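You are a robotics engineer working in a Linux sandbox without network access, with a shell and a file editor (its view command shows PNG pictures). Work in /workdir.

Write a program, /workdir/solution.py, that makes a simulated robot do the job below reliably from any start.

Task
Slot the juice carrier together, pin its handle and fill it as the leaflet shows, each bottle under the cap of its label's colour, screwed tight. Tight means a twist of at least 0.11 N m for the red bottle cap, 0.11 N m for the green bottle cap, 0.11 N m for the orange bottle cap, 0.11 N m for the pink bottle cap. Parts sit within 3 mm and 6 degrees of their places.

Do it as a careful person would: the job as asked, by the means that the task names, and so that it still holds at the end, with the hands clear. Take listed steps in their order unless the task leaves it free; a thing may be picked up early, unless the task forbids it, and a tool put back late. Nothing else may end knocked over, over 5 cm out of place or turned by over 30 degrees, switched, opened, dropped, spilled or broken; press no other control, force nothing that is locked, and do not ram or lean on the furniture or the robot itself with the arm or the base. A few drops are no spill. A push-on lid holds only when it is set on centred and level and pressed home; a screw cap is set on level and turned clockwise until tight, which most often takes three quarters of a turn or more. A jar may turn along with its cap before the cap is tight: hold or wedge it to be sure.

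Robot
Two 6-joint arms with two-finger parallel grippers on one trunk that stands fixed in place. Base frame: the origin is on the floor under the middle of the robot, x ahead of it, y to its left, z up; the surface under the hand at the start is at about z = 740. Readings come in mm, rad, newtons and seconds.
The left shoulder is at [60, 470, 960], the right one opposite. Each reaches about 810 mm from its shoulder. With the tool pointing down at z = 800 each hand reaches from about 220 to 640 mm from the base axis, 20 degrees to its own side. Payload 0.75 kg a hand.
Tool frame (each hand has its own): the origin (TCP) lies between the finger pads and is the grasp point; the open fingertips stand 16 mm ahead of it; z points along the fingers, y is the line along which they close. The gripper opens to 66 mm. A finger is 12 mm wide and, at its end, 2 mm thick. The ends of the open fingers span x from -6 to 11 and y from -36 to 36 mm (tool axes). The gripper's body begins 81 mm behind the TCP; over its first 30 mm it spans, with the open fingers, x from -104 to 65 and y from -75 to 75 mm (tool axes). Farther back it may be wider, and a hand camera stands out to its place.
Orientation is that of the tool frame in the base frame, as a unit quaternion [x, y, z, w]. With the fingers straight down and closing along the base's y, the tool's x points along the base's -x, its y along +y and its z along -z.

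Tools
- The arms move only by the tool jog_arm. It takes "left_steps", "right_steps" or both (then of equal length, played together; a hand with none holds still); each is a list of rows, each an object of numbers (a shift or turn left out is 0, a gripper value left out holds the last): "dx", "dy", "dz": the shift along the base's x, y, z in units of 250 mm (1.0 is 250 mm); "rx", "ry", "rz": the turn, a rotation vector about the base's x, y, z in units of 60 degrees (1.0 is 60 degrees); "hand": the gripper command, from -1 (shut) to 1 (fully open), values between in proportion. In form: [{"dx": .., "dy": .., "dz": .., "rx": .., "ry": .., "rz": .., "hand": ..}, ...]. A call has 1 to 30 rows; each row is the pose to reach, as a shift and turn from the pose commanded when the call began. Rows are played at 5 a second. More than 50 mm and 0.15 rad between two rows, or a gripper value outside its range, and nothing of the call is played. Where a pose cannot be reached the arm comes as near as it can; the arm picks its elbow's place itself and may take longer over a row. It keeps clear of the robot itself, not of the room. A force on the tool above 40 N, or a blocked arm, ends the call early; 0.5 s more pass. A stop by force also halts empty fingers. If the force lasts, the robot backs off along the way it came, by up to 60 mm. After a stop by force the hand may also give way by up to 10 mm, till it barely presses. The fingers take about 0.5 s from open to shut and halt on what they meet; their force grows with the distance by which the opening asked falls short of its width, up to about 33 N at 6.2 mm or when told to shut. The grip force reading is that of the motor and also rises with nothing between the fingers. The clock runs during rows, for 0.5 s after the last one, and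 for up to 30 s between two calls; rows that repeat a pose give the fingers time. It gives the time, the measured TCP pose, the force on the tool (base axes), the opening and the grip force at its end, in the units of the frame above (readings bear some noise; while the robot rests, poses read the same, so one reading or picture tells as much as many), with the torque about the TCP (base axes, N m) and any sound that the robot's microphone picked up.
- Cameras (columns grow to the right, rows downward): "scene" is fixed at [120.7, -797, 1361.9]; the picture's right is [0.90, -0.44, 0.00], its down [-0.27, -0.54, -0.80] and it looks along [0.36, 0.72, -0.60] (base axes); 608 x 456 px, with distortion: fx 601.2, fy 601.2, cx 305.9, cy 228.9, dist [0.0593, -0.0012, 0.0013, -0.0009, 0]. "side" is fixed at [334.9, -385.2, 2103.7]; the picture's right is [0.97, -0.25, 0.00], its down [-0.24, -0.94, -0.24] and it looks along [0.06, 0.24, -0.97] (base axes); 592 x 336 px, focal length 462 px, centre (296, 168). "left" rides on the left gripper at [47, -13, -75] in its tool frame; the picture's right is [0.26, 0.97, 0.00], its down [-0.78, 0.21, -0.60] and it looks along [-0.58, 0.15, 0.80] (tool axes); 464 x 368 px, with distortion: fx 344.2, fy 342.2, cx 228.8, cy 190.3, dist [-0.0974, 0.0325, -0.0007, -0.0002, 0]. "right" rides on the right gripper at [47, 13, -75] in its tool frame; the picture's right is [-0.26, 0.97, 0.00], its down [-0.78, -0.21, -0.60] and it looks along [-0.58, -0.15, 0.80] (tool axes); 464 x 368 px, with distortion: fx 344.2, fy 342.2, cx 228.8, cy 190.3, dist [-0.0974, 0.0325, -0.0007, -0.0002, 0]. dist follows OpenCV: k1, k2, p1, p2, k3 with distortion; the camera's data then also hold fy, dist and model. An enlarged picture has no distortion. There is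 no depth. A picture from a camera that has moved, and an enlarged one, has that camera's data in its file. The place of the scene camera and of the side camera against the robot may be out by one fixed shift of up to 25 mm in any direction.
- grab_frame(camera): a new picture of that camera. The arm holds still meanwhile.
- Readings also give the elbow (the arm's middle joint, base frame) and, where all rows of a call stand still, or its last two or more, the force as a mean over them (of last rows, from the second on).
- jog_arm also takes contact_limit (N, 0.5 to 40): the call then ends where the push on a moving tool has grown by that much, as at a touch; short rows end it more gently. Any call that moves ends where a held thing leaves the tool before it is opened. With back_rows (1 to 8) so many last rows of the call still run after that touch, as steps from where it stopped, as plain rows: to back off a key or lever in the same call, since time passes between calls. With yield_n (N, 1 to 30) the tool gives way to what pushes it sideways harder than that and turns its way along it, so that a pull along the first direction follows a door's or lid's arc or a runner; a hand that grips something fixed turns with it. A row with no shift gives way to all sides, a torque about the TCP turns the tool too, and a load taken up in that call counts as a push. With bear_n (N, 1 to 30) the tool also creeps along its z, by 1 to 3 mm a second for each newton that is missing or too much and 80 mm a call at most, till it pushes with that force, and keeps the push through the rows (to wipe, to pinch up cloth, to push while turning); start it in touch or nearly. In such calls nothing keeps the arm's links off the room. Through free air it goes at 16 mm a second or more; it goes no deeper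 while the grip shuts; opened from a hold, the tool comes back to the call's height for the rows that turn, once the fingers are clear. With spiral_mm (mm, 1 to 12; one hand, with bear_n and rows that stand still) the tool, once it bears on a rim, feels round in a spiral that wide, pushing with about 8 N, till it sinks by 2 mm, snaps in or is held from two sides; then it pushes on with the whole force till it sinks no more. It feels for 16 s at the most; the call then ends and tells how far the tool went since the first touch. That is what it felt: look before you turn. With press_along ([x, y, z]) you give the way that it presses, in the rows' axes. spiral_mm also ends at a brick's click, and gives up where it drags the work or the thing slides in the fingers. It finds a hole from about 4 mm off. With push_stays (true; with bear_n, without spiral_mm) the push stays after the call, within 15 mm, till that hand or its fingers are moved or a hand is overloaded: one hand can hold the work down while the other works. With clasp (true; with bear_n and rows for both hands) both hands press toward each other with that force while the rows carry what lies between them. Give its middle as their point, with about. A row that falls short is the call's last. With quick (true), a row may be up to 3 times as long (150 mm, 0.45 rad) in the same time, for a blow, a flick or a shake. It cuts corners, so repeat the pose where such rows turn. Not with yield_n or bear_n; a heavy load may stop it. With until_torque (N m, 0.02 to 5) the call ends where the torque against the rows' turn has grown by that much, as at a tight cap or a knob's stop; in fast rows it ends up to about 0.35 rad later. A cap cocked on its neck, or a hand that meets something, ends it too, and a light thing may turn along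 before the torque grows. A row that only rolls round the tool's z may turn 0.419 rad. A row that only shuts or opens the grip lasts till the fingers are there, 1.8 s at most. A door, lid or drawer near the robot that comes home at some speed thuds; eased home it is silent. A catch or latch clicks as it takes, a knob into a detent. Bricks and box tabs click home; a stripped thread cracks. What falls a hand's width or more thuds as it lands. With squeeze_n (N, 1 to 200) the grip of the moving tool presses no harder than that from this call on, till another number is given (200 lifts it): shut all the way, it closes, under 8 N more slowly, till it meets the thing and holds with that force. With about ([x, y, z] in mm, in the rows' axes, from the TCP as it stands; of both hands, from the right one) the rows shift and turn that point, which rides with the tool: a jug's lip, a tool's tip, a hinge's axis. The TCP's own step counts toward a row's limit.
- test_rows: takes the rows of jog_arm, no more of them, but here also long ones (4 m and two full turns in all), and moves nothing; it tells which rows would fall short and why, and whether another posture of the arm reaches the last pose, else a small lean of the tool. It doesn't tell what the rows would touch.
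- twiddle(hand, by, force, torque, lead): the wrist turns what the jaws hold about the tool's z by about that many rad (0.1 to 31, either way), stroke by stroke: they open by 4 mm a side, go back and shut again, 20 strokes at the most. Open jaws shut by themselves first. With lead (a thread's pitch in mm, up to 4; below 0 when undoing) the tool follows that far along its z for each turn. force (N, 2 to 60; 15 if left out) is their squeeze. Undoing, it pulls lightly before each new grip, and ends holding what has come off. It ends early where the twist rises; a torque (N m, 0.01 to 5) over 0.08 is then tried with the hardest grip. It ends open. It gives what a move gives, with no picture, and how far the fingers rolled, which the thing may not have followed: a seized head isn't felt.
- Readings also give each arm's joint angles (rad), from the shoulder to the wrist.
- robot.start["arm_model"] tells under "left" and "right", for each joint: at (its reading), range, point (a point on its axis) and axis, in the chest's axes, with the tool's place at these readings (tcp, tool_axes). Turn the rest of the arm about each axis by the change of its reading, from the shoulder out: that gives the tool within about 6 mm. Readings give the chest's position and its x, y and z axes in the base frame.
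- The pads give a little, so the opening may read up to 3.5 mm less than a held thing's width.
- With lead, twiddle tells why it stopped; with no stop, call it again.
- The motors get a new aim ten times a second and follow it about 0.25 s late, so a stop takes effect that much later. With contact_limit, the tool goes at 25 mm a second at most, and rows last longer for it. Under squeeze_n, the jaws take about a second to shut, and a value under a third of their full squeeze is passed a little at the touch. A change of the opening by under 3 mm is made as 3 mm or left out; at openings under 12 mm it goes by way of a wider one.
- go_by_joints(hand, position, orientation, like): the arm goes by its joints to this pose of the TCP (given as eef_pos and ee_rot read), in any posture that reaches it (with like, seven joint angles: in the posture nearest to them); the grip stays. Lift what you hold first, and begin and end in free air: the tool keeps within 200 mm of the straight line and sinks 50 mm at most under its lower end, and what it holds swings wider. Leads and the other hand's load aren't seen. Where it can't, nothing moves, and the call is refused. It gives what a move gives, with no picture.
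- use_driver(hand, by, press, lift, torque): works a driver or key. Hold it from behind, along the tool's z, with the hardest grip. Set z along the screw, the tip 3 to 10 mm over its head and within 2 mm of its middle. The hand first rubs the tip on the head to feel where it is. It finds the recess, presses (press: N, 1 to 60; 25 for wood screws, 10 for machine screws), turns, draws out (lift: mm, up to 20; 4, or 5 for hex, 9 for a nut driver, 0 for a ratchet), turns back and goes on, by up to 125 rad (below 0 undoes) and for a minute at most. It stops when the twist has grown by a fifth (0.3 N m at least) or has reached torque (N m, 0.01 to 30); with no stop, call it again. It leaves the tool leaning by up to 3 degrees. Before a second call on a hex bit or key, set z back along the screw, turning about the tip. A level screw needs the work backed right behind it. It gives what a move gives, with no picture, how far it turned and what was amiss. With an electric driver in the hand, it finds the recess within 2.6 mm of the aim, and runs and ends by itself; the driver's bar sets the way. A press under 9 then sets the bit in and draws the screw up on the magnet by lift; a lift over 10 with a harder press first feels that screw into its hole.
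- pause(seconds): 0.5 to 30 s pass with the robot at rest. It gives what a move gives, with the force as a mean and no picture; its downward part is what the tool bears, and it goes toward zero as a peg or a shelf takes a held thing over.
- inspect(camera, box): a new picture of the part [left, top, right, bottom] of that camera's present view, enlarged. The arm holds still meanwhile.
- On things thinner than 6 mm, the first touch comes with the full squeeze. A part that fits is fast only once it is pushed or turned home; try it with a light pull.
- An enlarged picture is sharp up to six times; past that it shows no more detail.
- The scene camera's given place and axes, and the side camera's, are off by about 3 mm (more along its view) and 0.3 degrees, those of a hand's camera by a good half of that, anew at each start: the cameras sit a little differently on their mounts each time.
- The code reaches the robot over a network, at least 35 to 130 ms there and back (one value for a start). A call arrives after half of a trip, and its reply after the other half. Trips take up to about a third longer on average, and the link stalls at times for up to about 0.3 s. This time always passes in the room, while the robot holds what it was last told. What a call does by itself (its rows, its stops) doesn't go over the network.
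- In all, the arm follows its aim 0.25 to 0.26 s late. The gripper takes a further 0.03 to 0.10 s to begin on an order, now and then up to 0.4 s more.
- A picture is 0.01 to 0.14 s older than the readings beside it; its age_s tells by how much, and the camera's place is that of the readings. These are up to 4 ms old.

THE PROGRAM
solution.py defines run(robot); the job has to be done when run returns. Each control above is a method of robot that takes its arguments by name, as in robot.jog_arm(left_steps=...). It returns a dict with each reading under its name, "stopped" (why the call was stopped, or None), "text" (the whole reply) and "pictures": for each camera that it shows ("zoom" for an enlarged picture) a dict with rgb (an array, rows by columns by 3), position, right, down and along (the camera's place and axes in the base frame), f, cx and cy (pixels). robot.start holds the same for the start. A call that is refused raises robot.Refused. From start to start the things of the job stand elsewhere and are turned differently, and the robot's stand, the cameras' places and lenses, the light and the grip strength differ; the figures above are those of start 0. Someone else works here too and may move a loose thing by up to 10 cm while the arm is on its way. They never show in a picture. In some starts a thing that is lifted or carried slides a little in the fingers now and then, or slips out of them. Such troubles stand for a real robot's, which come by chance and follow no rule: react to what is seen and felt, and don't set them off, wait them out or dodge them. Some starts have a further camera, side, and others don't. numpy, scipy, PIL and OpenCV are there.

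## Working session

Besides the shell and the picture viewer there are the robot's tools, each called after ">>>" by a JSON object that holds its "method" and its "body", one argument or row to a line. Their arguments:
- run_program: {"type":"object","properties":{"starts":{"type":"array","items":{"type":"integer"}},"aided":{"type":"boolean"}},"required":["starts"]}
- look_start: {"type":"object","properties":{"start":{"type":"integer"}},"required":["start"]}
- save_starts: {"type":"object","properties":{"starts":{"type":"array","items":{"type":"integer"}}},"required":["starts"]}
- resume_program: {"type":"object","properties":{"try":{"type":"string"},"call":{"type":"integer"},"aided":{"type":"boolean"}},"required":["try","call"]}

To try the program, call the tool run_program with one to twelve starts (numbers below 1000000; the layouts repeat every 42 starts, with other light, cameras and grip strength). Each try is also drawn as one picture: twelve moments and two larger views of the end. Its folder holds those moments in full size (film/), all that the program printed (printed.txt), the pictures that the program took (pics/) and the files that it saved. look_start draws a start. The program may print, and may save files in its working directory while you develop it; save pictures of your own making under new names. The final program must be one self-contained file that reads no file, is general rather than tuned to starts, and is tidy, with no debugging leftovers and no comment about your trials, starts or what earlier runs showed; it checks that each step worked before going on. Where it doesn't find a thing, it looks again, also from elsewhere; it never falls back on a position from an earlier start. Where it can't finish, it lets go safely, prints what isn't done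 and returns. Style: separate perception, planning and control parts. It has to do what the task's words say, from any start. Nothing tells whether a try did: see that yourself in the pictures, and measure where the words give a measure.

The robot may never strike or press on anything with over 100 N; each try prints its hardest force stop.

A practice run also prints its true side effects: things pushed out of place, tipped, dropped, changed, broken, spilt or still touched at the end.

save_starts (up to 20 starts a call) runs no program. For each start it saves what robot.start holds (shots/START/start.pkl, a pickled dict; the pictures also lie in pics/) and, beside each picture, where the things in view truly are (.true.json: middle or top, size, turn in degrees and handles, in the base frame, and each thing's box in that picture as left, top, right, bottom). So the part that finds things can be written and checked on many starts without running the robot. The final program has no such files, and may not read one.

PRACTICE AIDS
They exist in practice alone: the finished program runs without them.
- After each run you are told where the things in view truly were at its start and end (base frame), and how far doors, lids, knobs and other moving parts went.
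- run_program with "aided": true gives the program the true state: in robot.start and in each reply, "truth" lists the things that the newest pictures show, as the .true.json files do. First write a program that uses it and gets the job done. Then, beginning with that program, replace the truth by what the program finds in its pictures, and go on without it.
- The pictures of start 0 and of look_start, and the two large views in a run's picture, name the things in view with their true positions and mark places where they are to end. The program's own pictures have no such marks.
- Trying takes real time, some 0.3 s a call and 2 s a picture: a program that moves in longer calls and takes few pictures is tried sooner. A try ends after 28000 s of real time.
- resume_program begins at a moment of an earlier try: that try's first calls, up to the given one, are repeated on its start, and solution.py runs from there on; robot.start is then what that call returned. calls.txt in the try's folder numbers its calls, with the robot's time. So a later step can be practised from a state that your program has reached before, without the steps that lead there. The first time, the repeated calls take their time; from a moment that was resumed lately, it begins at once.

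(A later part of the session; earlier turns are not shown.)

```bash
cd /workdir; cat src/a_geometry.py src/b_models.py
```

```text
"""Builds the juice carrier, pins its handle, fills it and screws the caps on.

Parts of this file: geometry, models, perception, planning, control, the job.
Lengths are in mm, angles in rad, forces in N.  A pose is a 4 x 4 matrix.
"""
import collections
import itertools

import cv2
import numpy as np
from scipy.spatial import ConvexHull
from scipy.spatial.transform import Rotation

# ======================================================================== geometry

X, Y, Z = np.eye(3)
DEG = np.pi / 180
TABLE = 740.0
SIDES = {'left': -1, 'right': 1}
OTHER = {'left': 'right', 'right': 'left'}


def unit(v):
    return v / (np.linalg.norm(v, axis=-1, keepdims=True) + 1e-12)


def wrap(angle, period=2 * np.pi):
    return (angle + period / 2) % period - period / 2


def rot(v):
    """Rotation matrix of a rotation vector."""
    return cv2.Rodrigues(np.asarray(v, float))[0]


def rotvec(R):
    return Rotation.from_matrix(R).as_rotvec()


def pose(R, p):
    T = np.eye(4)
    T[:3, :3], T[:3, 3] = R, p
    return T


def shift(*p):
    return pose(np.eye(3), np.ravel(p))


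def spin(v):
    return pose(rot(v), 0)


def flat(x, y, yaw=0.0, z=TABLE):
    return pose(rot(Z * yaw), [x, y, z])


def inv(T):
    return pose(T[:3, :3].T, -T[:3, :3].T @ T[:3, 3])


def apply(T, points):
    return np.asarray(points) @ T[:3, :3].T + T[:3, 3]


def twist(x):
    return pose(rot(x[3:]), x[:3])


def untwist(T):
    return np.r_[T[:3, 3], rotvec(T[:3, :3])]


def yaw_of(T):
    return np.arctan2(T[1, 0], T[0, 0])


def lean_of(T):
    return np.arccos(np.clip(T[2, 2], -1, 1))


def gap(A, B):
    return np.linalg.norm(A[:3, 3] - B[:3, 3])


def between(A, B, t):
    R = rot(t * rotvec(B[:3, :3] @ A[:3, :3].T)) @ A[:3, :3]
    return pose(R, A[:3, 3] + t * (B[:3, 3] - A[:3, 3]))


DOWN = spin(Y * np.pi)


def pointing(azimuth, tilt, roll=0.0):
    """Tool turned from straight down so that it points out towards an azimuth."""
    return spin(Z * azimuth) @ spin(-Y * tilt) @ DOWN @ spin(Z * roll)


class Chain:
    """Kinematics and weight of one arm, from the joint angles as they are read.

    Its errors are the offsets of the six joints, a twist of its foot and a twist of its camera.
    """

    UPPER = np.array([59.55, 0, 300])
    FORE = 300.0
    HAND = 199.8
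    LOW = np.array([-1.9, -1.5, 0.5, -2.4, 0.28, -2.95])      # the range that plans keep to
    HIGH = np.array([1.9, 1.15, 2.8, 2.4, 2.1, 2.95])

    def __init__(self, side, errors=np.zeros(18)):
        self.sign = s = SIDES[side]
        self.offsets = errors[:6]
        self.foot = shift(60, -470 * s, 960) @ twist(errors[6:12])
        self.shoulder = self.foot[:3, 3]
        along = unit(np.array([-.5762, -.1531 * s, .8028]))
        down = unit(np.cross(along, [-.2564 * s, .9666, 0]))
        self.mount = pose(np.c_[np.cross(down, along), down, along], [47, 12.6 * s, -76.55]) @ twist(errors[12:])

    def links(self, q):
        """Points on the joint axes, the axes, and the tool's pose."""
        s, q = self.sign, q + self.offsets
        waist = self.foot[:3, :3] @ rot(Z * s * q[0])
        elbow = self.shoulder + waist @ rot(Y * q[1]) @ self.UPPER
        fore = waist @ rot(Y * (q[1] + q[2]))
        wrist = elbow + fore[:, 2] * self.FORE
        rolled = fore @ rot(Z * s * q[3])
        R = rolled @ rot(Y * q[4]) @ rot(Z * s * q[5])
        points = np.array([self.shoulder, self.shoulder, elbow, wrist, wrist, wrist])
        axes = np.array([s * waist[:, 2], waist[:, 1], waist[:, 1], s * fore[:, 2], rolled[:, 1], s * R[:, 2]])
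        return points, axes, pose(R, wrist + R[:, 2] * self.HAND)

    def tool(self, q):
        return self.links(q)[2]

    def jacobian(self, q, point=None):
        points, axes, T = self.links(q)
        return np.c_[np.cross(axes, (T[:3, 3] if point is None else point) - points), axes].T

    def weight(self, q):
        """Joint torques (N m) from the arm's own weight."""
        points, axes, T = self.links(q)
        shoulder, elbow, wrist = points[1:4]
        masses = [(1, .79, .3 * shoulder + .7 * elbow), (2, .32, .65 * elbow + .35 * wrist),
                  (3, .41, .15 * elbow + .85 * wrist), (4, .115, wrist + T[:3, 2] * 40),
                  (5, .7, wrist + T[:3, 2] * 110 - T[:3, 0] * 10)]
        levers = np.cross(axes, Z)
        return sum((np.arange(6) <= last) * mass * 9.81e-3 * ((centre - points) * levers).sum(1)
                   for last, mass, centre in masses)

    def solve(self, T):
        """Joint angles for one tool pose or an array of them; NaN beyond the arm's length."""
        s, a, b = self.sign, np.linalg.norm(self.UPPER), self.FORE
        T = inv(self.foot) @ T
        x, y, z = np.moveaxis(T[..., :3, 3] - T[..., :3, 2] * self.HAND, -1, 0)
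        azimuth, slope, d = np.arctan2(y, x), np.arctan2(np.hypot(x, y), z), np.sqrt(x * x + y * y + z * z)
        with np.errstate(invalid='ignore'):
            upper = slope - np.arccos((a * a + d * d - b * b) / (2 * a * d))
            fore = slope + np.arccos((b * b + d * d - a * a) / (2 * b * d))
        upper = upper - np.arctan2(self.UPPER[0], self.UPPER[2])
        ca, sa, cf, sf = (v[..., None] for v in (np.cos(azimuth), np.sin(azimuth), np.cos(fore), np.sin(fore)))
        outward, across = ca * T[..., 0, :3] + sa * T[..., 1, :3], ca * T[..., 1, :3] - sa * T[..., 0, :3]
        under, along = cf * outward - sf * T[..., 2, :3], sf * outward + cf * T[..., 2, :3]
        q = [s * azimuth, upper, fore - upper, s * np.arctan2(across[..., 2], under[..., 2]),
             np.arccos(along[..., 2].clip(-1, 1)), s * np.arctan2(along[..., 1], -along[..., 0])]
        return np.stack(q, -1) - self.offsets

    def strain(self, T):
        """Nought for a tool pose that is reached with ease, one at the end of the range, infinite beyond."""
        q = self.solve(T)
        room = np.nan_to_num(np.minimum(q - self.LOW, self.HIGH - q), nan=-1)
        return np.where(room.min(-1) > 0, np.exp(-room / .2).sum(-1), np.inf)

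    def joints_read(self, reply, side):
        """Joint angles from a reply, sharpened by its finer reading of the tool's pose."""
        q = np.array(reply[side + '_joint angles'])[[0, 1, 3, 4, 5, 6]]
        T = self.tool(q)
        R = Rotation.from_quat(reply[side + '_ee_rot']).as_matrix()
        miss = np.r_[reply[side + '_eef_pos'] - T[:3, 3], rotvec(R @ T[:3, :3].T)]
        trust = 1 / np.repeat([.12, .0015], 3)
        J = self.jacobian(q) * trust[:, None]
        return q + np.linalg.solve(J.T @ J + np.eye(6) / .00065 ** 2, J.T @ (miss * trust))

    def looking_at(self, target, azimuth, tilt, distance, roll=0.0):
        """Tool pose that brings a point into the part of the picture above the fingers."""
        T = pointing(azimuth, tilt, roll)
        sight = self.mount[:3, :3] @ unit(np.array([0, -.26, 1]))
        return shift(target - T[:3, :3] @ (self.mount[:3, 3] + distance * sight)) @ T


NOMINAL = {side: Chain(side) for side in SIDES}
from a_geometry import *
# ======================================================================== models


class Hull:
    """A convex solid: its corners, its planes and points along its edges."""

    def __init__(self, corners, planes, points, growth=0.0):
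        self.corners, self.planes, self.points, self.growth = corners, planes, points, growth
        self.centre = (corners.min(0) + corners.max(0)) / 2
        self.radius = np.linalg.norm(corners - self.centre, axis=1).max() + 2 * growth

    @staticmethod
    def round(corners, step=3.5):
        corners = np.array(corners, float)
        hull = ConvexHull(corners)
        planes = np.unique(hull.equations.round(5), axis=0)
        points = [corners[hull.vertices]]
        for i, (face, beside) in enumerate(zip(hull.simplices, hull.neighbors)):
            for k, j in enumerate(beside):
                if j > i and hull.equations[i, :3] @ hull.equations[j, :3] < .99:
                    a, b = corners[np.delete(face, k)]
                    points.append(np.linspace(a, b, int(np.linalg.norm(b - a) / step) + 2)[1:-1])
        return Hull(corners[hull.vertices], planes, np.vstack(points))

    def moved(self, T):
        normals = self.planes[:, :3] @ T[:3, :3].T
        planes = np.c_[normals, self.planes[:, 3] - normals @ T[:3, 3]]
        return Hull(apply(T, self.corners), planes, apply(T, self.points), self.growth)

    def grown(self, by):
        return Hull(self.corners, self.planes - [0, 0, 0, by], self.points, self.growth + by)

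    def distance(self, points):
        """Lower bound of the distance of points from the solid, negative inside."""
        return (points @ self.planes[:, :3].T + self.planes[:, 3]).max(-1)


def block(xs, ys, zs, step=3.5):
    return Hull.round(list(itertools.product(xs, ys, zs)), step)


def ring(radius, z, count=12):
    angle = np.arange(count) * 2 * np.pi / count
    return np.c_[radius * np.cos(angle), radius * np.sin(angle), np.full(count, z)]


def turned(profile, step=3.5):
    return Hull.round(np.vstack([ring(r, z) for r, z in profile]), step)


def rod(a, b, radius):
    along = unit(b - a)
    side = unit(np.cross(along, X if abs(along[0]) < .9 else Y))
    T = pose(np.c_[side, np.cross(along, side), along], a)
    ends = np.vstack([ring(radius, z, 6) for z in (0, np.linalg.norm(b - a))])
    return Hull.round(apply(T, ends), 20)


def edge(a, b, face, other=None, weight=1.0, step=3.0):
    """Marks along an edge: point, direction, normals of the two faces, weight."""
    a, b = np.array(a, float), np.array(b, float)
    length = np.linalg.norm(b - a)
    margin = min(1.0, length / 3)
    count = max(1, round((length - 2 * margin) / step))
    along = (np.arange(count) + .5) / count * (length - 2 * margin) + margin
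    rest = np.r_[unit(b - a), face, face if other is None else other, weight]
    return np.c_[a + along[:, None] * unit(b - a), np.tile(rest, (count, 1))]


def box_edges(xs, ys, zs, step=3.0, weight=1.0):
    spans, marks = (xs, ys, zs), []
    for axis, i, j in itertools.product(range(3), (0, 1), (0, 1)):
        u, v = (axis + 1) % 3, (axis + 2) % 3
        ends = np.zeros((2, 3))
        ends[:, axis], ends[:, u], ends[:, v] = spans[axis], spans[u][i], spans[v][j]
        marks.append(edge(*ends, np.eye(3)[u] * (2 * i - 1), np.eye(3)[v] * (2 * j - 1), weight, step))
    return marks


def moved_marks(marks, T):
    turned_vectors = (marks[:, 3:12].reshape(-1, 3) @ T[:3, :3].T).reshape(-1, 9)
    return np.c_[apply(T, marks[:, :3]), turned_vectors, marks[:, 12]]


class Shape:
    """What a thing looks like (marks on its edges) and what room it takes (hulls).

    The outline of a round part depends on where it is seen from, so such parts
    are kept as lathes: a pose and a profile of (radius, height) about its z.
    """

    def __init__(self, marks, hulls, lathes=()):
        self.fixed = np.vstack([np.zeros((0, 13))] + list(marks))
        self.hulls, self.lathes = list(hulls), list(lathes)
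        self.corners = np.vstack([h.corners for h in self.hulls])

    def plus(self, other, T):
        return Shape([self.fixed, moved_marks(other.fixed, T)],
                     self.hulls + [h.moved(T) for h in other.hulls],
                     self.lathes + [(T @ L, profile) for L, profile in other.lathes])

    def marks(self, eye):
        marks = [self.fixed]
        for T, profile in self.lathes:
            e = apply(inv(T), eye)
            for (r0, z0), (r1, z1) in zip(profile, profile[1:]):
                out, up = unit(np.array([z1 - z0, r0 - r1], float))
                cosine = (out * r0 - up * (e[2] - z0)) / (out * np.hypot(e[0], e[1]) + 1e-9)
                if abs(cosine) < 1 and z1 - z0 > 3:
                    for angle in np.arctan2(e[1], e[0]) + np.array([-1, 1]) * np.arccos(cosine):
                        radial = np.array([np.cos(angle), np.sin(angle), 0])
                        a, b = radial * r0 + Z * z0, radial * r1 + Z * z1
                        marks.append(moved_marks(edge(a, b, unit(e - a), step=2), T))
        return np.vstack(marks)


def rim(radius, z, below, above, weight=1.0):
    """Marks round a circle; its two faces are given as (outward, upward) normals."""
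    radial = ring(1, 0, int(radius * 2.5))
    return np.c_[radial * radius + Z * z, np.cross(Z, radial), radial * below[0] + Z * below[1],
                 radial * above[0] + Z * above[1], np.full(len(radial), weight)]


DECK = 16.0             # top of the carrier's floor
PITCH = 52.0            # between slots, and between notches
WALL = 50.0             # height of the cross and side boards
HANDLE_TOP = 138.0
FORK_X, FORK_Y, FORK_TOP = 84.0, 11.4, 44.0
PIN_Z, PIN_HEAD, PIN_SHAFT = 30.2, 20.0, 27.0
BOTTLE_TOP = 95.5
CAP_TOP = 15.0
RACK_TOP = 13.5
BOARDS, ROUND = ('cross', 'side', 'handle'), ('bottle', 'cap')


def floor_shape():
    marks, hulls = [], [block((-102, 102), (-68, 68), (0, DECK))]
    for s in (-1, 1):
        marks += [edge([-94, s * 68, DECK], [94, s * 68, DECK], Z, s * Y),
                  edge([s * 102, -60, DECK], [s * 102, 60, DECK], Z, s * X)]
        for x in (-PITCH, 0, PITCH):
            marks += [edge([x + s * 3.2, -33, DECK - 1], [x + s * 3.2, 33, DECK - 1], unit(Z - s * X)),
                      edge([x - 2.5, s * 35.25, DECK - 1], [x + 2.5, s * 35.25, DECK - 1], unit(Z - s * Y),
                           step=1.5)]
        for t in (-1, 1):
            xs, ys = sorted([s * 73, s * 95]), sorted([t * 3.35, t * FORK_Y])
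            hulls.append(block(xs, ys, (DECK, FORK_TOP)))
            for (x, i), (y, j) in itertools.product(zip(xs, (-1, 1)), zip(ys, (-1, 1))):
                marks.append(edge([x, y, DECK], [x, y, FORK_TOP - 2], i * X, j * Y))
            x, y = s * FORK_X, t * FORK_Y
            marks += [edge([x - 9, y, FORK_TOP], [x + 9, y, FORK_TOP], Z, t * Y),
                      edge([x - 9, y, DECK], [x + 9, y, DECK], t * Y)]
            for k in (-3.25, 3.25):
                marks += [edge([x - 3, y, PIN_Z + k], [x + 3, y, PIN_Z + k], t * Y, step=1),
                          edge([x + k, y, PIN_Z - 3], [x + k, y, PIN_Z + 3], t * Y, step=1)]
    hulls[0] = block((-102, 102), (-68, 68), (0, DECK - 1))
    return Shape(marks, hulls)


def board_shape(outlines, solids):
    """A 6 mm board in its x-z plane; outlines run with the wood on their left."""
    marks = []
    for outline in outlines:
        corners = [np.array([x, 0.0, z]) for x, z in outline]
        normals = [np.cross(Y, unit(b - a)) for a, b in zip(corners, corners[1:] + corners[:1])]
        for k, (a, b) in enumerate(zip(corners, corners[1:] + corners[:1])):
            marks += [edge(a + 3 * s * Y, b + 3 * s * Y, s * Y, normals[k]) for s in (-1, 1)]
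            if normals[k] @ normals[k - 1] < .7:
                marks.append(edge(a - 3 * Y, a + 3 * Y, normals[k - 1], normals[k], step=1.5))
    return Shape(marks, [Hull.round([(x, y, z) for x, z in solid for y in (-3, 3)]) for solid in solids])


def notches(z, way):
    """Outline of the three notches in the edge at height z, cut upward (1) or downward (-1)."""
    cut = [(-5.25, 0), (-3.25, 4), (-3.25, 25), (3.25, 25), (3.25, 4), (5.25, 0)]
    return [(way * (centre + x), z + way * depth) for centre in (-PITCH, 0, PITCH) for x, depth in cut]


def rectangle(half, low, high):
    return [(-half, low), (half, low), (half, high), (-half, high)]


def cross_shape():
    outline = [(-63, 0), (-35, 0), (-35, -8), (35, -8), (35, 0), (63, 0), (63, WALL - 4), (61, WALL)]
    outline += notches(WALL, -1) + [(-61, WALL), (-63, WALL - 4)]
    return board_shape([outline], [rectangle(63, 0, WALL), rectangle(35, -8, 0)])


def side_shape():
    return board_shape([[(-63, 0)] + notches(0, 1) + [(63, 0), (63, WALL), (-63, WALL)]],
                       [rectangle(63, 0, WALL)])


def handle_shape():
    top = [(96, 0), (96, WALL), (38, HANDLE_TOP), (-38, HANDLE_TOP), (-96, WALL), (-96, 0)]
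    window = rectangle(40, HANDLE_TOP - 38, HANDLE_TOP - 16)[::-1]
    return board_shape([notches(0, 1) + top, window], [top])


def pin_shape():
    """Origin in the middle of the head, shaft along x."""
    T = spin(Y * np.pi / 2)
    half, tip = np.array([PIN_HEAD / 2, 8, 8]), PIN_HEAD / 2 + PIN_SHAFT
    profile = [(3, PIN_HEAD / 2), (3, tip - 1.5)]
    marks = box_edges(*[(-h, h) for h in half - .4], 2) + [moved_marks(rim(2.6, tip - .5, (1, 0), (0, 1)), T)]
    return Shape(marks, [block(*[(-h, h) for h in half - .4]), turned(profile + [(2, tip)]).moved(T)], [(T, profile)])


def bottle_shape():
    body, neck = [(19, 0), (19, 66), (13, 80)], [(13, 80), (13, BOTTLE_TOP - 2)]
    marks = [rim(19, 1, (1, 0), (1, 0), .5), rim(13, 80, (1, 0), (1, 0)),
             rim(11.5, BOTTLE_TOP, (.7, .7), (0, 1), .5)]
    return Shape(marks, [turned(body), turned(neck + [(11.5, BOTTLE_TOP)])],
                 [(np.eye(4), body), (np.eye(4), neck)])


def cap_shape():
    profile = [(15, 0), (15, CAP_TOP - 1)]
    return Shape([rim(15, 0, (1, 0), (1, 0)), rim(14.5, CAP_TOP - .5, (1, 0), (0, 1))],
                 [turned(profile + [(14, CAP_TOP)])], [(np.eye(4), profile)])


def rack_shape():
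    return Shape(box_edges((-102.5, 102.5), (-101.5, 101.5), (0, RACK_TOP), 6, .3),
                 [block((-103, 103), (-102, 102), (0, RACK_TOP), 8)])


def leaflet_shape():
    """A sheet that leans back on its stand; origin under the middle of its lower edge."""
    corners = apply(spin(Y * 30 * DEG), [[0, -210, 0], [0, 210, 0], [0, 210, 297], [0, -210, 297]]) + 2 * Z
    face = rot(Y * 30 * DEG) @ -X
    marks = [edge(a, b, face, -face, step=8) for a, b in zip(corners, np.roll(corners, 1, 0))]
    return Shape(marks, [Hull.round(np.vstack([corners, corners[2:] * [1, 1, 0]]), 20)])


def stand_shape():
    """The room round its own plate and the feet of its arms that the robot keeps its hands out of."""
    feet = [turned([(110, 0), (110, 200)], 25).moved(shift(60, y, 0)) for y in (-470, 470)]
    return Shape([], [block((-100, 184), (-600, 600), (-50, 102), 25)] + feet)


SHAPES = {'floor': floor_shape(), 'cross': cross_shape(), 'side': side_shape(), 'handle': handle_shape(),
          'pin': pin_shape(), 'bottle': bottle_shape(), 'cap': cap_shape(), 'rack': rack_shape(),
          'leaflet': leaflet_shape(), 'stranger': Shape([], [turned([(25, 0), (25, 90)], 8)]),
          'stand': stand_shape()}

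# Where the boards stand in the rack.
RACK_PLACES = [(kind, shift(0, 34 * k - 85, RACK_TOP if kind == 'cross' else 4.7))
               for k, kind in enumerate(['cross'] * 3 + ['side'] * 2 + ['handle'])]

# Where the parts belong, in the frame of the floor, whose label is on its -y face.
CROSS_PLACES = [flat(x, 0, np.pi / 2, DECK) for x in (-PITCH, 0, PITCH)]
SIDE_PLACES = [flat(0, y, 0, DECK) for y in (-PITCH, PITCH)]
HANDLE_PLACE = flat(0, 0, 0, DECK)
BOARD_PLACES = list(zip((kind for kind, _ in RACK_PLACES), CROSS_PLACES + SIDE_PLACES + [HANDLE_PLACE]))
PIN_PLACES = [flat(x, -FORK_Y - PIN_HEAD / 2, np.pi / 2, PIN_Z) for x in (-FORK_X, FORK_X)]
CELLS = {colour: flat(x * PITCH / 2, y * PITCH / 2, -y * np.pi / 2, DECK)
         for colour, x, y in (('orange', -1, 1), ('pink', 1, 1), ('red', -1, -1), ('green', 1, -1))}

# Sections of a finger in the tool's frame: z, least and greatest x, inner and outer face.
FINGER_SECTIONS = [(16, -4, 8, 0, 2), (0, -9, 13, 0, 9.5), (-30, -19.5, 23, 4, 23), (-48, -27, 30, 6.5, 27.5),
                   (-74, -27, 30, 7.5, 27.5)]
FINGERS = [Hull.round([(x, s * y, z) for z, *rest in FINGER_SECTIONS for x in rest[:2] for y in rest[2:]])
           for s in (-1, 1)]
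PALM = [Hull.round([*itertools.product((-17, 23), (-76, 76), (-99, -74)), *itertools.product([-36], (-22, 22), (-99, -86))], 5),
        block((-115, -58), (-26, 26), (-137, -96), 6),
        block((-58, 24), (-28, 28), (-230, -99), 10), block((24, 66), (-36, 36), (-95, -68), 6)]


def fingers(width):
    return [finger.moved(shift(0, s * width / 2, 0)) for s, finger in zip((-1, 1), FINGERS)]


def gripper(width):
    return fingers(width) + [hull.grown(2) for hull in PALM]


def arm_solids(chain, q, width):
    (shoulder, _, elbow, wrist, *_), _, T = chain.links(q)
    links = [rod(shoulder - 130 * Z, shoulder + 30 * Z, 85), rod(shoulder, elbow, 55), rod(elbow, wrist, 42)]
    return links + [hull.moved(T) for hull in fingers(width) + PALM]


class Thing:
    """A thing of the job, or an obstacle, with its pose as last seen."""

    def __init__(self, kind, T, colour=None, shape=None):
        self.kind, self.T, self.colour = kind, T, colour
        self.shape = shape or SHAPES[kind]
        self.loose = kind in ('bottle', 'cap', 'pin')

    def __repr__(self):
        return f'{self.colour} {self.kind}' if self.colour else self.kind

    def hulls(self):
        return [h.moved(self.T) for h in self.shape.hulls]

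    def points(self, T=None):
        """Points along its edges, where it is or at another pose."""
        return apply(self.T if T is None else T, np.vstack([h.points for h in self.shape.hulls])[::5])
```

```bash
cd /workdir; cat src/f_control.py src/z_dev.py build.py
```

```text
from e_plan import *
# ======================================================================== control


class Trouble(Exception):
    """A step did not work out."""


class OutOfReach(Trouble):
    """A step cannot be done where the carrier stands."""


class Link:
    """The robot and its latest readings."""

    def __init__(self, robot):
        self.robot, self.readings = robot, robot.start

    def call(self, name, **arguments):
        self.readings = getattr(self.robot, name)(**arguments)
        return self.readings

    def picture(self, camera, box=None):
        if box is None:
            return self.robot.grab_frame(camera=camera)['pictures'][camera]
        return self.robot.inspect(camera=camera, box=box)['pictures']['zoom']


class Arm:
    """Moves one arm.  Each joint's command leads its target by what sag and friction take away."""

    SAG = np.array([0, 2.6, 2.2, 11, 8, 0]) * 1e-3              # rad per N m of weight
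    PLAY = np.array([1.5, 0, 0, 2.5, 3, 3]) * 1e-3              # rad lost to friction
    PLAY_GAIN = np.array([0, 1.8, 1.7, 2, 2, 0]) * 1e-3         # and more of it per N m of weight
    SOFTNESS = np.array([4, 5.8, 5.8, 24, 13, 40]) * 1e-3       # rad per N m of load
    FINEST = np.array([.6, .7, .8, 1.5, 1.5, 3]) * 1e-3         # smaller moves are left out
    TRIFLE = np.array([2, 4, 4, 0, 0, 0]) * 1e-3                # smaller moves back are left to other joints

    def __init__(self, link, side, calibration):
        self.link, self.side, self.calibration = link, side, calibration
        self.learnt, self.heading, self.bias = np.zeros((2, 6)), np.zeros(6), np.zeros(6)
        self.target = self.aim = self.rest = self.q
        self.sent = NOMINAL[side].tool(self.aim)
        self.in_step = False                # whether the robot's own aim is known exactly
        self.held, self.in_hand = None, None

    @property
    def chain(self):
        return self.calibration.chains[self.side]

    @property
    def q(self):
        return NOMINAL[self.side].joints_read(self.link.readings, self.side)

    @property
    def T(self):
        return self.chain.tool(self.q)

    @property
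    def width(self):
        return self.link.readings[self.side + '_gripper_width']

    def holds(self, kind):
        """Whether the shut fingers are as far apart as such a thing keeps them."""
        return abs(self.width - THICKNESS[kind] + 1) < 3.5

    def lead(self, q):
        weight = self.chain.weight(q)
        learnt = self.learnt.mean(0) + self.heading * (self.learnt[1] - self.learnt[0]) / 2
        return self.bias - self.SAG * weight + self.heading * (self.PLAY + self.PLAY_GAIN * np.abs(weight)) + learnt

    def jump(self, q):
        """Goes through free air by the robot's own planning, after which its aim is known."""
        self.heading, self.bias = np.zeros(6), np.zeros(6)
        self.target, self.aim = q, q + self.lead(q)
        T = NOMINAL[self.side].tool(self.aim)
        self.link.call('go_by_joints', hand=self.side, position=T[:3, 3].tolist(),
                       orientation=Rotation.from_matrix(T[:3, :3]).as_quat().tolist(), like=np.insert(q, 2, 0).tolist())
        self.sent, self.in_step = T, True

    def send(self, poses, opening=None, **options):
        """Plays commanded poses; returns why the robot stopped, if it did."""
        path = []
        for A, B in zip([self.sent] + poses, poses):
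            count = int(max(gap(A, B) / 48, np.linalg.norm(untwist(inv(A) @ B)[3:]) / .145)) + 1
            path += [between(A, B, (k + 1) / count) for k in range(count)]
        hand = {} if opening is None else {'hand': float(np.clip(opening / 33 - 1, -1, 1))}
        for first in range(0, len(path), 30):
            rows = [np.r_[(T[:3, 3] - self.sent[:3, 3]) / 250, rotvec(T[:3, :3] @ self.sent[:3, :3].T) / (60 * DEG)]
                    for T in path[first:first + 30]]
            rows = [dict(zip(('dx', 'dy', 'dz', 'rx', 'ry', 'rz'), row.tolist()), **hand) for row in rows]
            reply = self.link.call('jog_arm', **{self.side + '_steps': rows}, **options)
            self.sent = path[first + len(rows) - 1]
            if reply['stopped']:
                self.target = self.aim = self.q
                self.sent, self.in_step = NOMINAL[self.side].tool(self.aim), False
                self.heading, self.bias = np.zeros(6), .85 * self.SAG * self.chain.weight(self.aim)
            if self.held and opening is None and not self.holds(self.held.kind):
                raise Trouble(f'the {self.held} has slipped out of the fingers')
            if reply['stopped']:
                return reply['stopped']
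        return None

    @property
    def focus(self):
        """The point that matters most, against the tool: the fingertips, or the leading end of what they hold."""
        if not self.held:
            return shift(PAD, 0, TIP - 6)
        return self.in_hand @ shift((PIN_HEAD / 2 + PIN_SHAFT) * (self.held.kind == 'pin'), 0, 0)

    def miss(self, T):
        """How far the focus is from where a tool pose would have it."""
        return (self.T @ self.focus - T @ self.focus)[:3, 3]

    def sparing(self, at, q):
        """Joint angles that do for q without turning a heavy joint back by a trifle, which it does badly."""
        change, frozen = q - at, np.zeros(6, bool)
        for _ in range(3):
            stuck = (change * self.heading < 0) & (np.abs(change) < self.TRIFLE)
            if not stuck.any():
                break
            frozen |= stuck
            J = self.chain.jacobian(q, (self.chain.tool(q) @ self.focus)[:3, 3]) * np.repeat([1, 70], 3)[:, None]
            change = np.zeros(6)
            change[~frozen] = np.linalg.lstsq(J[:, ~frozen], J @ (q - at), rcond=None)[0]
        return at + change

    def follow(self, joints, free=True, push=None, exact=False, **options):
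        """Goes through joint angles.  In free air the arm learns from where it ends; in touch it may push."""
        if not np.isfinite(joints).all():
            raise Trouble('a pose is out of reach')
        start = at = self.q if free else self.target
        poses = []
        for q in joints:
            q = q if exact else self.sparing(at, q)
            moves = np.abs(q - at) > self.FINEST
            at, self.heading = np.where(moves, q, at), np.where(moves, np.sign(q - at), self.heading)
            self.aim = np.where(moves, q + self.lead(q), self.aim)
            load = 0 if push is None else self.chain.jacobian(q)[:3].T @ push / 1000
            poses.append(NOMINAL[self.side].tool(self.aim + self.SOFTNESS * load))
        self.target = at
        stopped = self.send(poses, **options)
        if free and not stopped:
            q = self.q
            miss = self.aim - q - self.lead(q)
            share = np.where((q - start) * self.heading > .0015, .7, miss * self.heading > 0)
            self.learnt[(self.heading > 0).astype(int), np.arange(6)] += share * miss
            self.learnt = self.learnt.clip(-.02, .02)
        return stopped

    def travel(self, corners, step):
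        """Goes along straight lines in joint space and slows down towards the end."""
        line = [self.q]
        for q in corners:
            line += list(joint_line(self.chain, line[-1], q, step))
        ending = [line[-1] + share * (line[-2] - line[-1]) for share in (.45, .15, 0, 0)]
        return self.follow(line[1:-1] + ending)

    def glide(self, T, step=10.0, free=True, **options):
        """Goes along a straight line to a tool pose."""
        start = self.T if free else self.chain.tool(self.target)
        count = int(max(gap(start, T), 200 * np.linalg.norm(untwist(inv(start) @ T)[3:])) / step) + 1
        poses = np.array([between(start, T, min(k / count, 1)) for k in range(1, count + 2)])
        return self.follow(self.chain.solve(poses), free, **options)

    def settle(self, T, tolerance=.7, tries=3, across=None):
        """Corrects the pose till the focus is within a tolerance, or only across a direction."""
        for _ in range(tries):
            miss = self.miss(T) if across is None else np.cross(self.miss(T), across)
            if np.linalg.norm(miss) < tolerance and np.linalg.norm(untwist(inv(T) @ self.T)[3:]) < .9 * DEG:
                break
            self.glide(T)

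    def grip(self, opening, squeeze=200):
        return self.send([self.sent] * 3, opening, squeeze_n=squeeze)


class Eyes:
    """Takes pictures and works out where their cameras were and what of the robot they show."""

    def __init__(self, link, arms, calibration):
        self.link, self.arms, self.calibration = link, arms, calibration
        self.wide = {camera: View(picture, camera) for camera, picture in link.readings['pictures'].items()
                     if camera in ('scene', 'side')}
        self.fixed = list(self.wide)

    def posture(self):
        return {side: (arm.q, arm.width) for side, arm in self.arms.items()}

    def place(self, view):
        view.T = self.calibration.camera_pose(view.camera, view.given, view.joints)
        view.doubt = spread(0, 0) if view.camera in SIDES else spread(1.2, .05)
        view.blockers = []
        for side, (q, width) in view.posture.items():
            chain = self.calibration.chains[side]
            if side == view.camera:
                view.blockers += [finger.moved(chain.tool(q)).grown(1) for finger in fingers(width)]
            else:
                view.blockers += [hull.grown(1.5) for hull in arm_solids(chain, q, width)]
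        return view

    def snap(self, camera, box=None):
        view = View(self.link.picture(camera, box), camera, self.arms[camera].q if camera in SIDES else None)
        view.posture = self.posture()
        if camera in self.fixed:
            if box is None:
                self.wide[camera] = view
            view.white = self.wide[camera].balance()
        return self.place(view)

    def overview(self):
        return [self.snap(camera) for camera in self.fixed]

    def close_ups(self, points, others=(), margin=12.0):
        """Enlarged pictures of points, from each fixed camera that sees a fair part of them."""
        views = []
        for camera, wide in self.wide.items():
            wide.posture = self.posture()
            if self.place(wide).sees(points, others).mean() > .15:
                pixels = wide.pixels(points)
                low, high = pixels.min(0), pixels.max(0)
                half = (high - low) / 2 + margin * wide.scale(points.mean(0))
                half = wide.size * np.clip((half / wide.size).max(), 1 / 12, .5)
                middle = np.clip((low + high) / 2, half, wide.size - half)
                views.append(self.snap(camera, [int(v) for v in np.r_[middle - half, middle + half]]))
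        return views
from h_job import *
import pickle,sys,types,time,io,base64,zlib,traceback
np.set_printoptions(precision=1,suppress=True,linewidth=250)
DEV={'n':0,'k':0,'t':0,'truth':{}}
def fmt(a):
    if isinstance(a,np.ndarray) and a.shape==(6,): return '[%.1f %.1f %.1f | %.1f %.1f %.1f]'%(*a[:3],*(a[3:]/DEG))
    if isinstance(a,(float,np.floating)): return '%.2f'%a
    if isinstance(a,tuple): return '('+' '.join(map(fmt,a))+')'
    return str(a)
def note(*a): log(*map(fmt,a))
def log(*a,**k):
    with open('log.txt','a') as f: print(*a,file=f)
def dump(job,tag,views,fits,before,**kw):
    DEV['k']+=1;ims=[]
    note('#%d c%d'%(DEV['k'],DEV['n']),tag,'+'.join(v.camera for v in views),*[x for f,b in zip(fits,before) for x in ('m%.2f/%d'%(f.match,f.count),untwist(inv(b)@f.T),'sd',np.sqrt(np.diag(f.covariance))[:3])],*[x for k,v in kw.items() for x in (k,v)])
    for v in views:
        im=np.ascontiguousarray(v.rgb[:,:,::-1]);im=cv2.resize(im,None,fx=640/im.shape[1],fy=640/im.shape[1],interpolation=cv2.INTER_CUBIC);k=640/v.rgb.shape[1];im=(255*(im/255)**.75).astype(np.uint8)
        for i,f in enumerate(fits):
            m=v.marks(f.shape,f.T,[h.moved(g.T) for g in fits if g is not f for h in g.shape.hulls])
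            for u in v.pixels(apply(f.T,m[:,:3])): cv2.circle(im,tuple(np.round((u+.5)*k-.5).astype(int).tolist()),1,[(0,255,0),(255,255,0),(255,0,255)][i%3],-1)
        ims.append(np.pad(im,((0,max(0,510-len(im))),(0,0),(0,0)))[:510])
    cv2.imwrite('d%03d.jpg'%DEV['k'],np.hstack(ims),[1,88])
class Spy:
    def __init__(s,r): s.r=r;s.start=r.start;s.Refused=r.Refused
    def __getattr__(s,name):
        def call(**kw):
            DEV['n']+=1;r=getattr(s.r,name)(**kw);DEV['t']=r.get('time_s',DEV['t'])
            if name not in('grab_frame','inspect'):
                extra=[l for l in r['text'].split('\n') if l and not l.startswith(('left_','right_','chest','time_s','left joints','right joints','stops so'))]
                if extra or r['stopped']: log('   !c%d'%DEV['n'],name,r['stopped'],extra)
            for t in r.get('truth') or []: DEV['truth'][t['name']]=t
            return r
        return call
class Pk(pickle.Pickler):
    def persistent_id(s,o):
        if isinstance(o,type) and globals().get(o.__name__) is o: return ('g',o.__name__)
        if isinstance(o,Spy): return ('r',)
        for k,v in SHAPES.items():
            if o is v: return ('s',k)
    def reducer_override(s,o):
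        if type(o).__name__ in('View',):
            d=dict(o.__dict__,_directions=None,_hsv=None,_colours={},image=None,blockers=[]);return object.__new__,(type(o),),d
        return NotImplemented
class Un(pickle.Unpickler):
    def persistent_load(s,p): return globals()[p[1]] if p[0]=='g' else SHAPES[p[1]] if p[0]=='s' else DEV['spy']
def save(job,k):
    r=job.link.readings;job.link.readings={a:b for a,b in r.items() if a not in('pictures','arm_model')}
    f=io.BytesIO();Pk(f).dump((job,k,DEV['n'],DEV['k']));open('ck%02d.bin'%k,'wb').write(zlib.compress(f.getvalue()));job.link.readings=r
def restore(b,spy=None):
    DEV['spy']=spy;return Un(io.BytesIO(zlib.decompress(b))).load()
def run(robot):
    spy=Spy(robot);first=0
    if CHECKPOINT: job,first,DEV['n'],DEV['k']=restore(base64.b64decode(CHECKPOINT),spy)
    else: job=Job(spy)
    t0=time.time()
    if 'experiment' in globals(): return experiment(job)
    for k,(description,step,*arguments) in enumerate(job.steps()):
        if k<first: continue
        if k>=LAST: break
        if k>first: save(job,k)
        log('== step',k,description,'call',DEV['n'],'t',DEV['t'],'real %.0f'%(time.time()-t0),flush=True)
        try: step(*arguments)
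        except Exception: log(traceback.format_exc());print('FAILED',description,traceback.format_exc().split('\n')[-2]);save(job,99);break
    else: k+=1
    save(job,k if k==LAST or k==len(job.steps()) else 98);print('== end call',DEV['n'],'t',DEV['t'],'real %.0f'%(time.time()-t0))
"""build.py final | dev [last] [checkpoint file]"""
import sys,glob,base64,re
mode=sys.argv[1];out=''
for f in sorted(glob.glob('/workdir/src/*.py')):
    if 'z_dev' in f and mode=='final': continue
    L=open(f).read().split('\n')
    if L[0].startswith('from ') and L[0].endswith('import *'): L=['','']+L[1:]
    if mode=='final': L=[l for l in L if not l.endswith('#dbg')]
    out+='\n'.join(L).rstrip('\n')+'\n'
if mode!='final':
    out+='LAST=%s\nCHECKPOINT=%r\n'%(sys.argv[2] if len(sys.argv)>2 else 99,base64.b64encode(open(sys.argv[3],'rb').read()).decode() if len(sys.argv)>3 and sys.argv[3] else '')
if len(sys.argv)>4: out+=open(sys.argv[4]).read()
open('/workdir/solution.py','w').write(out);compile(out,'s','exec')
if len(sys.argv)>3 and sys.argv[3]:
    sys.path[:0]=['/workdir/src'];import z_dev;print('step, call:',z_dev.restore(open(sys.argv[3],'rb').read())[1:3])
```

```bash
cd /workdir; cat src/g_skills.py
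```

```text
from f_control import *
# ======================================================================== skills

IN_HAND_DOUBT = {'cross': spread([2, .4, 2], [1.2, 2.5, .7]), 'side': spread([2, .4, 2], [1.2, 2.5, .7]),
                 'handle': spread([2, .4, 2], [1, 2, .7]), 'pin': spread([1.5, .4, 1.2], [1, 1.5, 1]),
                 'bottle': spread([1.5, .4, 2], [1.2, 3, 0]), 'cap': spread([1.5, .4, 1.5], [2, 3, 0])}
SEAT_DOUBT = {'pin': spread([2, .3, .3], [8, 1, .7]), 'bottle': spread([2, 2, .7], [1, 1, 0])}


def levelled(thing, T):
    """The pose of a thing that stands upright on what it stood on before."""
    return flat(*T[:2, 3], yaw_of(T), thing.T[2, 3])


class Worker:
    """Both arms and the cameras at work on a scene."""

    def __init__(self, robot):
        self.link, self.calibration = Link(robot), Calibration()
        self.arms = {side: Arm(self.link, side, self.calibration) for side in SIDES}
        self.eyes = Eyes(self.link, self.arms, self.calibration)
        self.scene = None
        self.busy = None            # the arm that is over the table

    @property
    def chains(self):
        return self.calibration.chains

    def obstacles(self, arm):
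        if self.scene:
            return self.scene.solids([arm.held])
        leaflet = SHAPES['leaflet'].hulls[0].corners * [1, 3, 1]
        return [block((150, 900), (-700, 700), (TABLE, TABLE + 145), 50), Hull.round(apply(flat(575, 0), leaflet), 50)]

    # -------------------------------------------------------------------- travel

    def go(self, arm, q):
        """Takes an arm to joint angles by a clear way, once the other one is at rest."""
        if self.busy not in (None, arm):
            self.retire()
        parts = gripper(arm.width) + ([h.moved(arm.in_hand) for h in arm.held.shape.hulls] if arm.held else [])
        corners = np.isfinite(q).all() and plan_route(arm.chain, arm.q, q, parts, self.obstacles(arm), arm.rest)
        if corners is None or corners is False:
            raise Trouble('there is no clear way for the hand')
        self.busy = arm
        stopped = corners and arm.travel(corners, 28 if arm.held else 42)
        if stopped:
            raise Trouble(f'the {arm.side} arm was stopped on its way: {stopped}')

    def hover(self, arm, T, opening):
        """Takes the open hand to a pose."""
        if self.busy not in (None, arm):
            self.retire()
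        near = self.busy and clearance(gripper(max(opening, arm.width)), arm.T, self.obstacles(arm)) < 4
        if not near:
            arm.grip(opening)
        self.go(arm, arm.chain.solve(T))
        if near:
            arm.grip(opening)

    def retire(self):
        """Folds the arm that is over the table back to its rest."""
        if self.busy:
            arm = self.busy
            self.go(arm, arm.rest)
            self.busy = None
            if not arm.in_step:
                arm.jump(arm.rest)

    def draw_back(self, arm, distance=APPROACH):
        """Pulls the empty hand back along its fingers, as far as the arm's reach allows."""
        start = arm.chain.tool(arm.target)
        for back, up in ((distance, 0), (distance * .7, 0), (distance * .3, distance * .5), (0, distance * .6)):
            T = shift(Z * up) @ start @ shift(0, 0, -back)
            if np.isfinite(arm.chain.solve(T)).all():
                arm.glide(between(start, T, .3), 4, free=False)
                arm.glide(T, 12, free=False)
                return

    # -------------------------------------------------------------------- looking closely

    def views_of(self, arm, points, but=()):
        return [self.eyes.snap(arm.side)] + self.eyes.close_ups(points, self.scene.solids(but))

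    def sight(self, arm, thing):
        """Looks at a thing from where the hand is; gives its pose as this arm sees it, or None."""
        others = self.scene.solids([thing])
        views = self.views_of(arm, thing.points(), [thing])
        fit = locate(views, thing, others)
        colour = colour_at(views, thing, fit.T, others) if thing.loose else 1
        dump(self, f'sight {thing}', views, [fit], [thing.T], colour=colour)  #dbg
        return fit.T if fit.match > MATCH[thing.kind] and colour > .3 else None

    def sight_load(self, arm, host, goal):
        """Looks at the held thing and the host that it is to go into; gives the host's pose as this arm sees it."""
        thing = arm.held
        T = arm.T @ arm.in_hand
        views = self.views_of(arm, np.vstack([thing.points(T), thing.points(goal)]), [thing, host])
        others = self.scene.solids([thing, host])

        def fitted(T, at):
            fits = [Fit(thing.shape, T, IN_HAND_DOUBT[thing.kind])]
            if host:
                turns = [1, 1, 0] if host.kind in ROUND else [.3, .3, 1.2]
                fits.append(Fit(host.shape, at, spread([2.5, 2.5, 1.2], turns)))
            align(views, fits, others, 4)
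            return fits

        fits = fitted(T, host and host.T)
        if fits[0].match < .88 or host and fits[1].match < MATCH[host.kind] + .15:
            pads = apply(inv(arm.in_hand), [PAD, 0, TIP - 6])
            slid = seek(views, thing.shape, T, [steps(8, 2), 0, steps(10, 2), 0, steps(.3, .04), 0],
                        others + (host.hulls() if host else []), pads)
            again = fitted(slid, host and locate(views, host, others + [h.moved(slid) for h in thing.shape.hulls]).T)
            note('again', *[f.match for f in fits + again], untwist(inv(T) @ again[0].T))  #dbg
            fits = [b if b.match > a.match + .06 else a for a, b in zip(fits, again)]
        dump(self, f'load {thing}', views, fits, [T] + ([host.T] if host else []))  #dbg
        if fits[0].match < .4:
            raise Trouble(f'the {thing} is not where it was in the hand')
        arm.in_hand = inv(arm.T) @ fits[0].T
        if host and fits[1].match < MATCH[host.kind] - .05:
            raise Trouble(f'the {host} is not where it was')
        return fits[-1].T

    def seating(self, arm, thing):
        """Looks how a thing sits in the carrier.

        Gives the carrier's pose as this arm sees it, and the thing's pose against the carrier.
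        """
        carrier = self.scene.carrier
        views = self.views_of(arm, thing.points(), [thing])
        others = self.scene.solids([thing, carrier])
        base = locate(views, carrier, others + thing.hulls())
        ways = {'pin': [steps(12, 1.5), 0, 0, steps(.3, .1), 0, 0], 'bottle': [steps(4, 2), steps(4, 2), 0, 0, 0, 0]}
        axes = ways.get(thing.kind, [0, 0, steps(14, 2) + 8, 0, steps(.09, .03), 0])
        T = seek(views, thing.shape, base.T @ inv(carrier.T) @ thing.T, axes,
                 others + [h.moved(base.T) for h in carrier.shape.hulls])
        fit = Fit(thing.shape, T, SEAT_DOUBT.get(thing.kind, spread(2, 2)))
        align(views, [fit, base], others, 2.5)
        dump(self, f'seat {thing}', views, [fit, base], [thing.T, carrier.T])  #dbg
        if base.match < MATCH['floor'] - .05:
            raise Trouble('the carrier is not where it was')
        self.scene.move_carrier(levelled(carrier, base.T))
        if fit.match < MATCH[thing.kind] - .1:
            raise Trouble(f'the {thing} is not to be seen in the carrier')
        thing.T = carrier.T @ inv(base.T) @ fit.T
        return base.T, inv(base.T) @ fit.T

    # -------------------------------------------------------------------- taking and putting

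    def close_in(self, arm, T):
        """Brings the open fingers down their own axis to a pose."""
        for back in (28, 16, 8, 3, 0):
            there = T @ shift(0, 0, -back)
            arm.glide(there, 6 if back > 10 else 3)
            if back == 16:
                arm.settle(there, 1.0, 2, T[:3, 2])
            if (there[:3, 3] - arm.T[:3, 3]) @ T[:3, 2] > 5:
                arm.glide(T @ shift(0, 0, -APPROACH), free=False)
                raise Trouble('the fingers met something on their way in')
        arm.settle(T, .9, 2)
        note('close_in miss', arm.miss(T) @ T[:3, :3])  #dbg

    def take(self, thing, plan):
        """Picks a thing up; False if it is no longer where it was."""
        arm = self.arms[plan.side]

        def tool(lean):
            return thing.T @ plan.likeness @ leaning(thing.kind, lean) @ plan.grip

        self.hover(arm, tool(plan.lean) @ shift(0, 0, -APPROACH), plan.opening)
        seen = self.sight(arm, thing)
        if seen is None:
            return False
        stand, thing.T = levelled(thing, seen), seen
        self.close_in(arm, tool(plan.lean))
        if plan.lean and thing.kind in BOARDS:
            arm.glide(tool(plan.lean / 4), 5, opening=10)
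        arm.grip(0)
        note('width', arm.width)  #dbg
        off = untwist(plan.grip @ inv(arm.T) @ thing.T @ plan.likeness)
        thing.T = stand @ plan.likeness
        if not arm.holds(thing.kind):
            arm.grip(plan.opening)
            self.draw_back(arm)
            raise Trouble(f'the fingers missed the {thing}')
        arm.held, arm.in_hand = thing, inv(plan.grip) @ twist(off * [1, 0, 1, 0, 1, 0])
        start = arm.chain.tool(arm.target)
        arm.glide(shift(Z * 12) @ start, 3, free=False)
        arm.glide(shift(Z * 25) @ start, 7)
        return True

    def advance(self, arm, way, mouth, stop, circle=0.0):
        """Moves the held thing along its way till it is there or held up; gives the distance that is left.

        It may go in circles through the mouth, so as to find it.
        """
        outward = unit(way(1)[:3, 3] - way(0)[:3, 3])

        def left():
            return arm.miss(way(0)) @ outward

        distance = left()
        while distance > stop and left() - distance < 4:
            if circle and distance < mouth + 2.5:
                side = unit(np.cross(outward, Z if abs(outward[2]) < .7 else X))
                turns = [circle * min(1, k / 3, (22 - k) / 3) * rot(outward * k * .9) @ side for k in range(1, 23)]
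                tools = [shift(off) @ way(d) for off, d in zip(turns, np.linspace(mouth, mouth - 5, len(turns)))]
                arm.follow(arm.chain.solve(np.array(tools)), False, exact=True)
                distance, circle = mouth - 5, 0
            else:
                distance = max(distance - (3 if distance > mouth - 6 else 5), stop)
                arm.glide(way(distance), 2, free=distance > mouth + 1.5)
            if distance > mouth - 6 or distance <= stop or left() - distance > 2: note('   adv', distance, left(), arm.miss(way(left())))  #dbg
        return left()

    def press(self, arm, force):
        """Pushes down with a force that grows and eases off again."""
        for share in (.5, 1, 0):
            arm.follow([arm.target] * 2, False, -Z * force * share)

    def put(self, plan, berth, host):
        """Brings the held thing into its berth, which rides with a host or else is on the table."""
        arm = self.arms[plan.side]
        thing = arm.held
        place = inv(host.T) @ plan.goal if host else None
        goal = plan.goal

        def way(distance):
            return goal @ berth.offset(distance) @ plan.turn @ inv(arm.in_hand)

        def look():
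            nonlocal goal
            seen = self.sight_load(arm, host, goal)
            if host:
                goal = seen @ place
                self.scene.move(host, levelled(host, seen))

        self.go(arm, arm.chain.solve(way(berth.distances[-1])))
        look()
        for attempt in range(5):
            if host or attempt:
                arm.glide(way(berth.mouth + 6), 5)
                look()
            arm.glide(way(berth.mouth + 4), 4)
            arm.settle(way(berth.mouth + 4), .7, 3, unit(way(1)[:3, 3] - way(0)[:3, 3]))
            circle = min(attempt + (thing.kind == 'pin'), 2) * 1.3 if host else 0
            left = self.advance(arm, way, berth.mouth, plan.short, circle)
            if thing.kind == 'pin':
                look()
                off = (inv(goal) @ arm.T @ arm.in_hand)[:3, 3]
                note('pin off', off)  #dbg
                left = -off[0] - 1.5
            if left < plan.short + 4.5:
                break
            arm.glide(way(berth.mouth + 8), 4, free=False)
        else:
            raise Trouble(f'the {thing} does not go in')
        if not plan.short and thing.kind != 'pin':
            self.press(arm, 4)
        thing.T = goal @ plan.turn if host else levelled(thing, arm.T @ arm.in_hand)

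    def let_go(self, arm):
        arm.grip(THICKNESS[arm.held.kind] + 6)
        arm.held = None
        self.draw_back(arm)

    # -------------------------------------------------------------------- pushing, squeezing, turning

    def tap(self, arm, path):
        """Presses a board down with the shut fingertips."""
        self.hover(arm, path[0], 0)
        arm.glide(path[1], 6)
        self.advance(arm, lambda distance: shift(0, 0, distance) @ path[2], 3, -12)
        self.press(arm, 8)
        arm.glide(path[0], 6, free=False)

    def squeeze(self, arm, pin, place, choice):
        """Pushes a pin home between the fingers, the far one on the back of the fork."""
        def tool(span, above):
            return carrier @ squeezing(place, choice, FORK_Y - span / 2, above)

        carrier = self.scene.carrier.T
        self.hover(arm, tool(59, APPROACH), 66)
        carrier, at = self.seating(arm, pin)
        span = FORK_Y - at[1, 3] + PIN_HEAD / 2
        note('span', span)  #dbg
        through = PIN_HEAD + PIN_SHAFT
        if span > through + 3:
            self.close_in(arm, tool(span, -2))
            arm.glide(tool(through, -2), 2, free=False, opening=through - 5, squeeze_n=30)
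            arm.grip(through - 5, 30)
            note('squeezed', arm.width)  #dbg
            span = arm.width
            arm.grip(span + 9)
        else:
            arm.grip(through + 9)
            self.close_in(arm, tool(through - 4, 4.5))
        above = 4.5
        for _ in range(4):
            arm.glide(tool(through - 4, above), 3)
            arm.settle(tool(through - 4, above), .8, 2)
            arm.grip(PIN_SPAN - 7, 30)
            span = arm.width
            note('squeezed', span, above, arm.miss(tool(through - 4, above)))  #dbg
            arm.grip(through + 7)
            if abs(span - PIN_SPAN) < 1.6:
                break
            above += 1.5 * np.sign(span - PIN_SPAN)
        self.draw_back(arm)
        pin.T = self.scene.carrier.T @ place @ rolled(place, PIN_ROLL)

    def roll(self, arm, pin, place, path):
        """Takes a pin that is home by its head and rolls it square; the path is given against the carrier."""
        self.hover(arm, self.scene.carrier.T @ path[0], 24)
        carrier, at = self.seating(arm, pin)
        grip = inv(place @ rolled(place, PIN_ROLL)) @ path[2]
        roll = untwist(inv(place) @ at)[3] * np.sign(place[0, 3])
        note('roll', roll / DEG)  #dbg
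        self.close_in(arm, carrier @ place @ rolled(place, np.clip(roll, 8 * DEG, 28 * DEG)) @ grip)
        arm.grip(0)
        note('width', arm.width)  #dbg
        arm.glide(carrier @ place @ rolled(place, DEG) @ grip, 8, free=False)
        arm.grip(20)
        self.draw_back(arm)
        pin.T = self.scene.carrier.T @ place

    def swing(self, arm, axis, grip, start, end, **options):
        """Carries a grip round an upright axis from one yaw to another."""
        yaws = np.linspace(start, end, int(abs(end - start) / (7 * DEG)) + 2)
        tools = np.array([flat(*axis[:2], yaw, axis[2]) @ grip for yaw in np.r_[yaws, end]])
        return arm.follow(arm.chain.solve(tools), **options)

    def drag(self, plan, by_handle):
        """Slides the carrier over the table."""
        arm, carrier = self.arms[plan.side], self.scene.carrier
        opening = 20 if by_handle else 38
        self.hover(arm, carrier.T @ plan.grip @ shift(0, 0, -APPROACH), opening)
        seen = self.sight(arm, carrier)
        if seen is None:
            return False
        self.close_in(arm, seen @ plan.grip)
        arm.grip(0)
        note('width', arm.width)  #dbg
        hold = inv(levelled(carrier, seen)) @ arm.T
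        stopped = arm.follow(arm.chain.solve(np.concatenate([plan.sites[1:], plan.sites[-1:]]) @ hold), False)
        note('drag', stopped, untwist(inv(plan.sites[-1] @ hold) @ arm.T))  #dbg
        self.scene.move_carrier(levelled(carrier, arm.T @ inv(hold)))
        arm.grip(opening)
        self.draw_back(arm)
        seen = self.sight(arm, carrier)
        if seen is not None:
            self.scene.move_carrier(levelled(carrier, seen))
        return seen is not None
```

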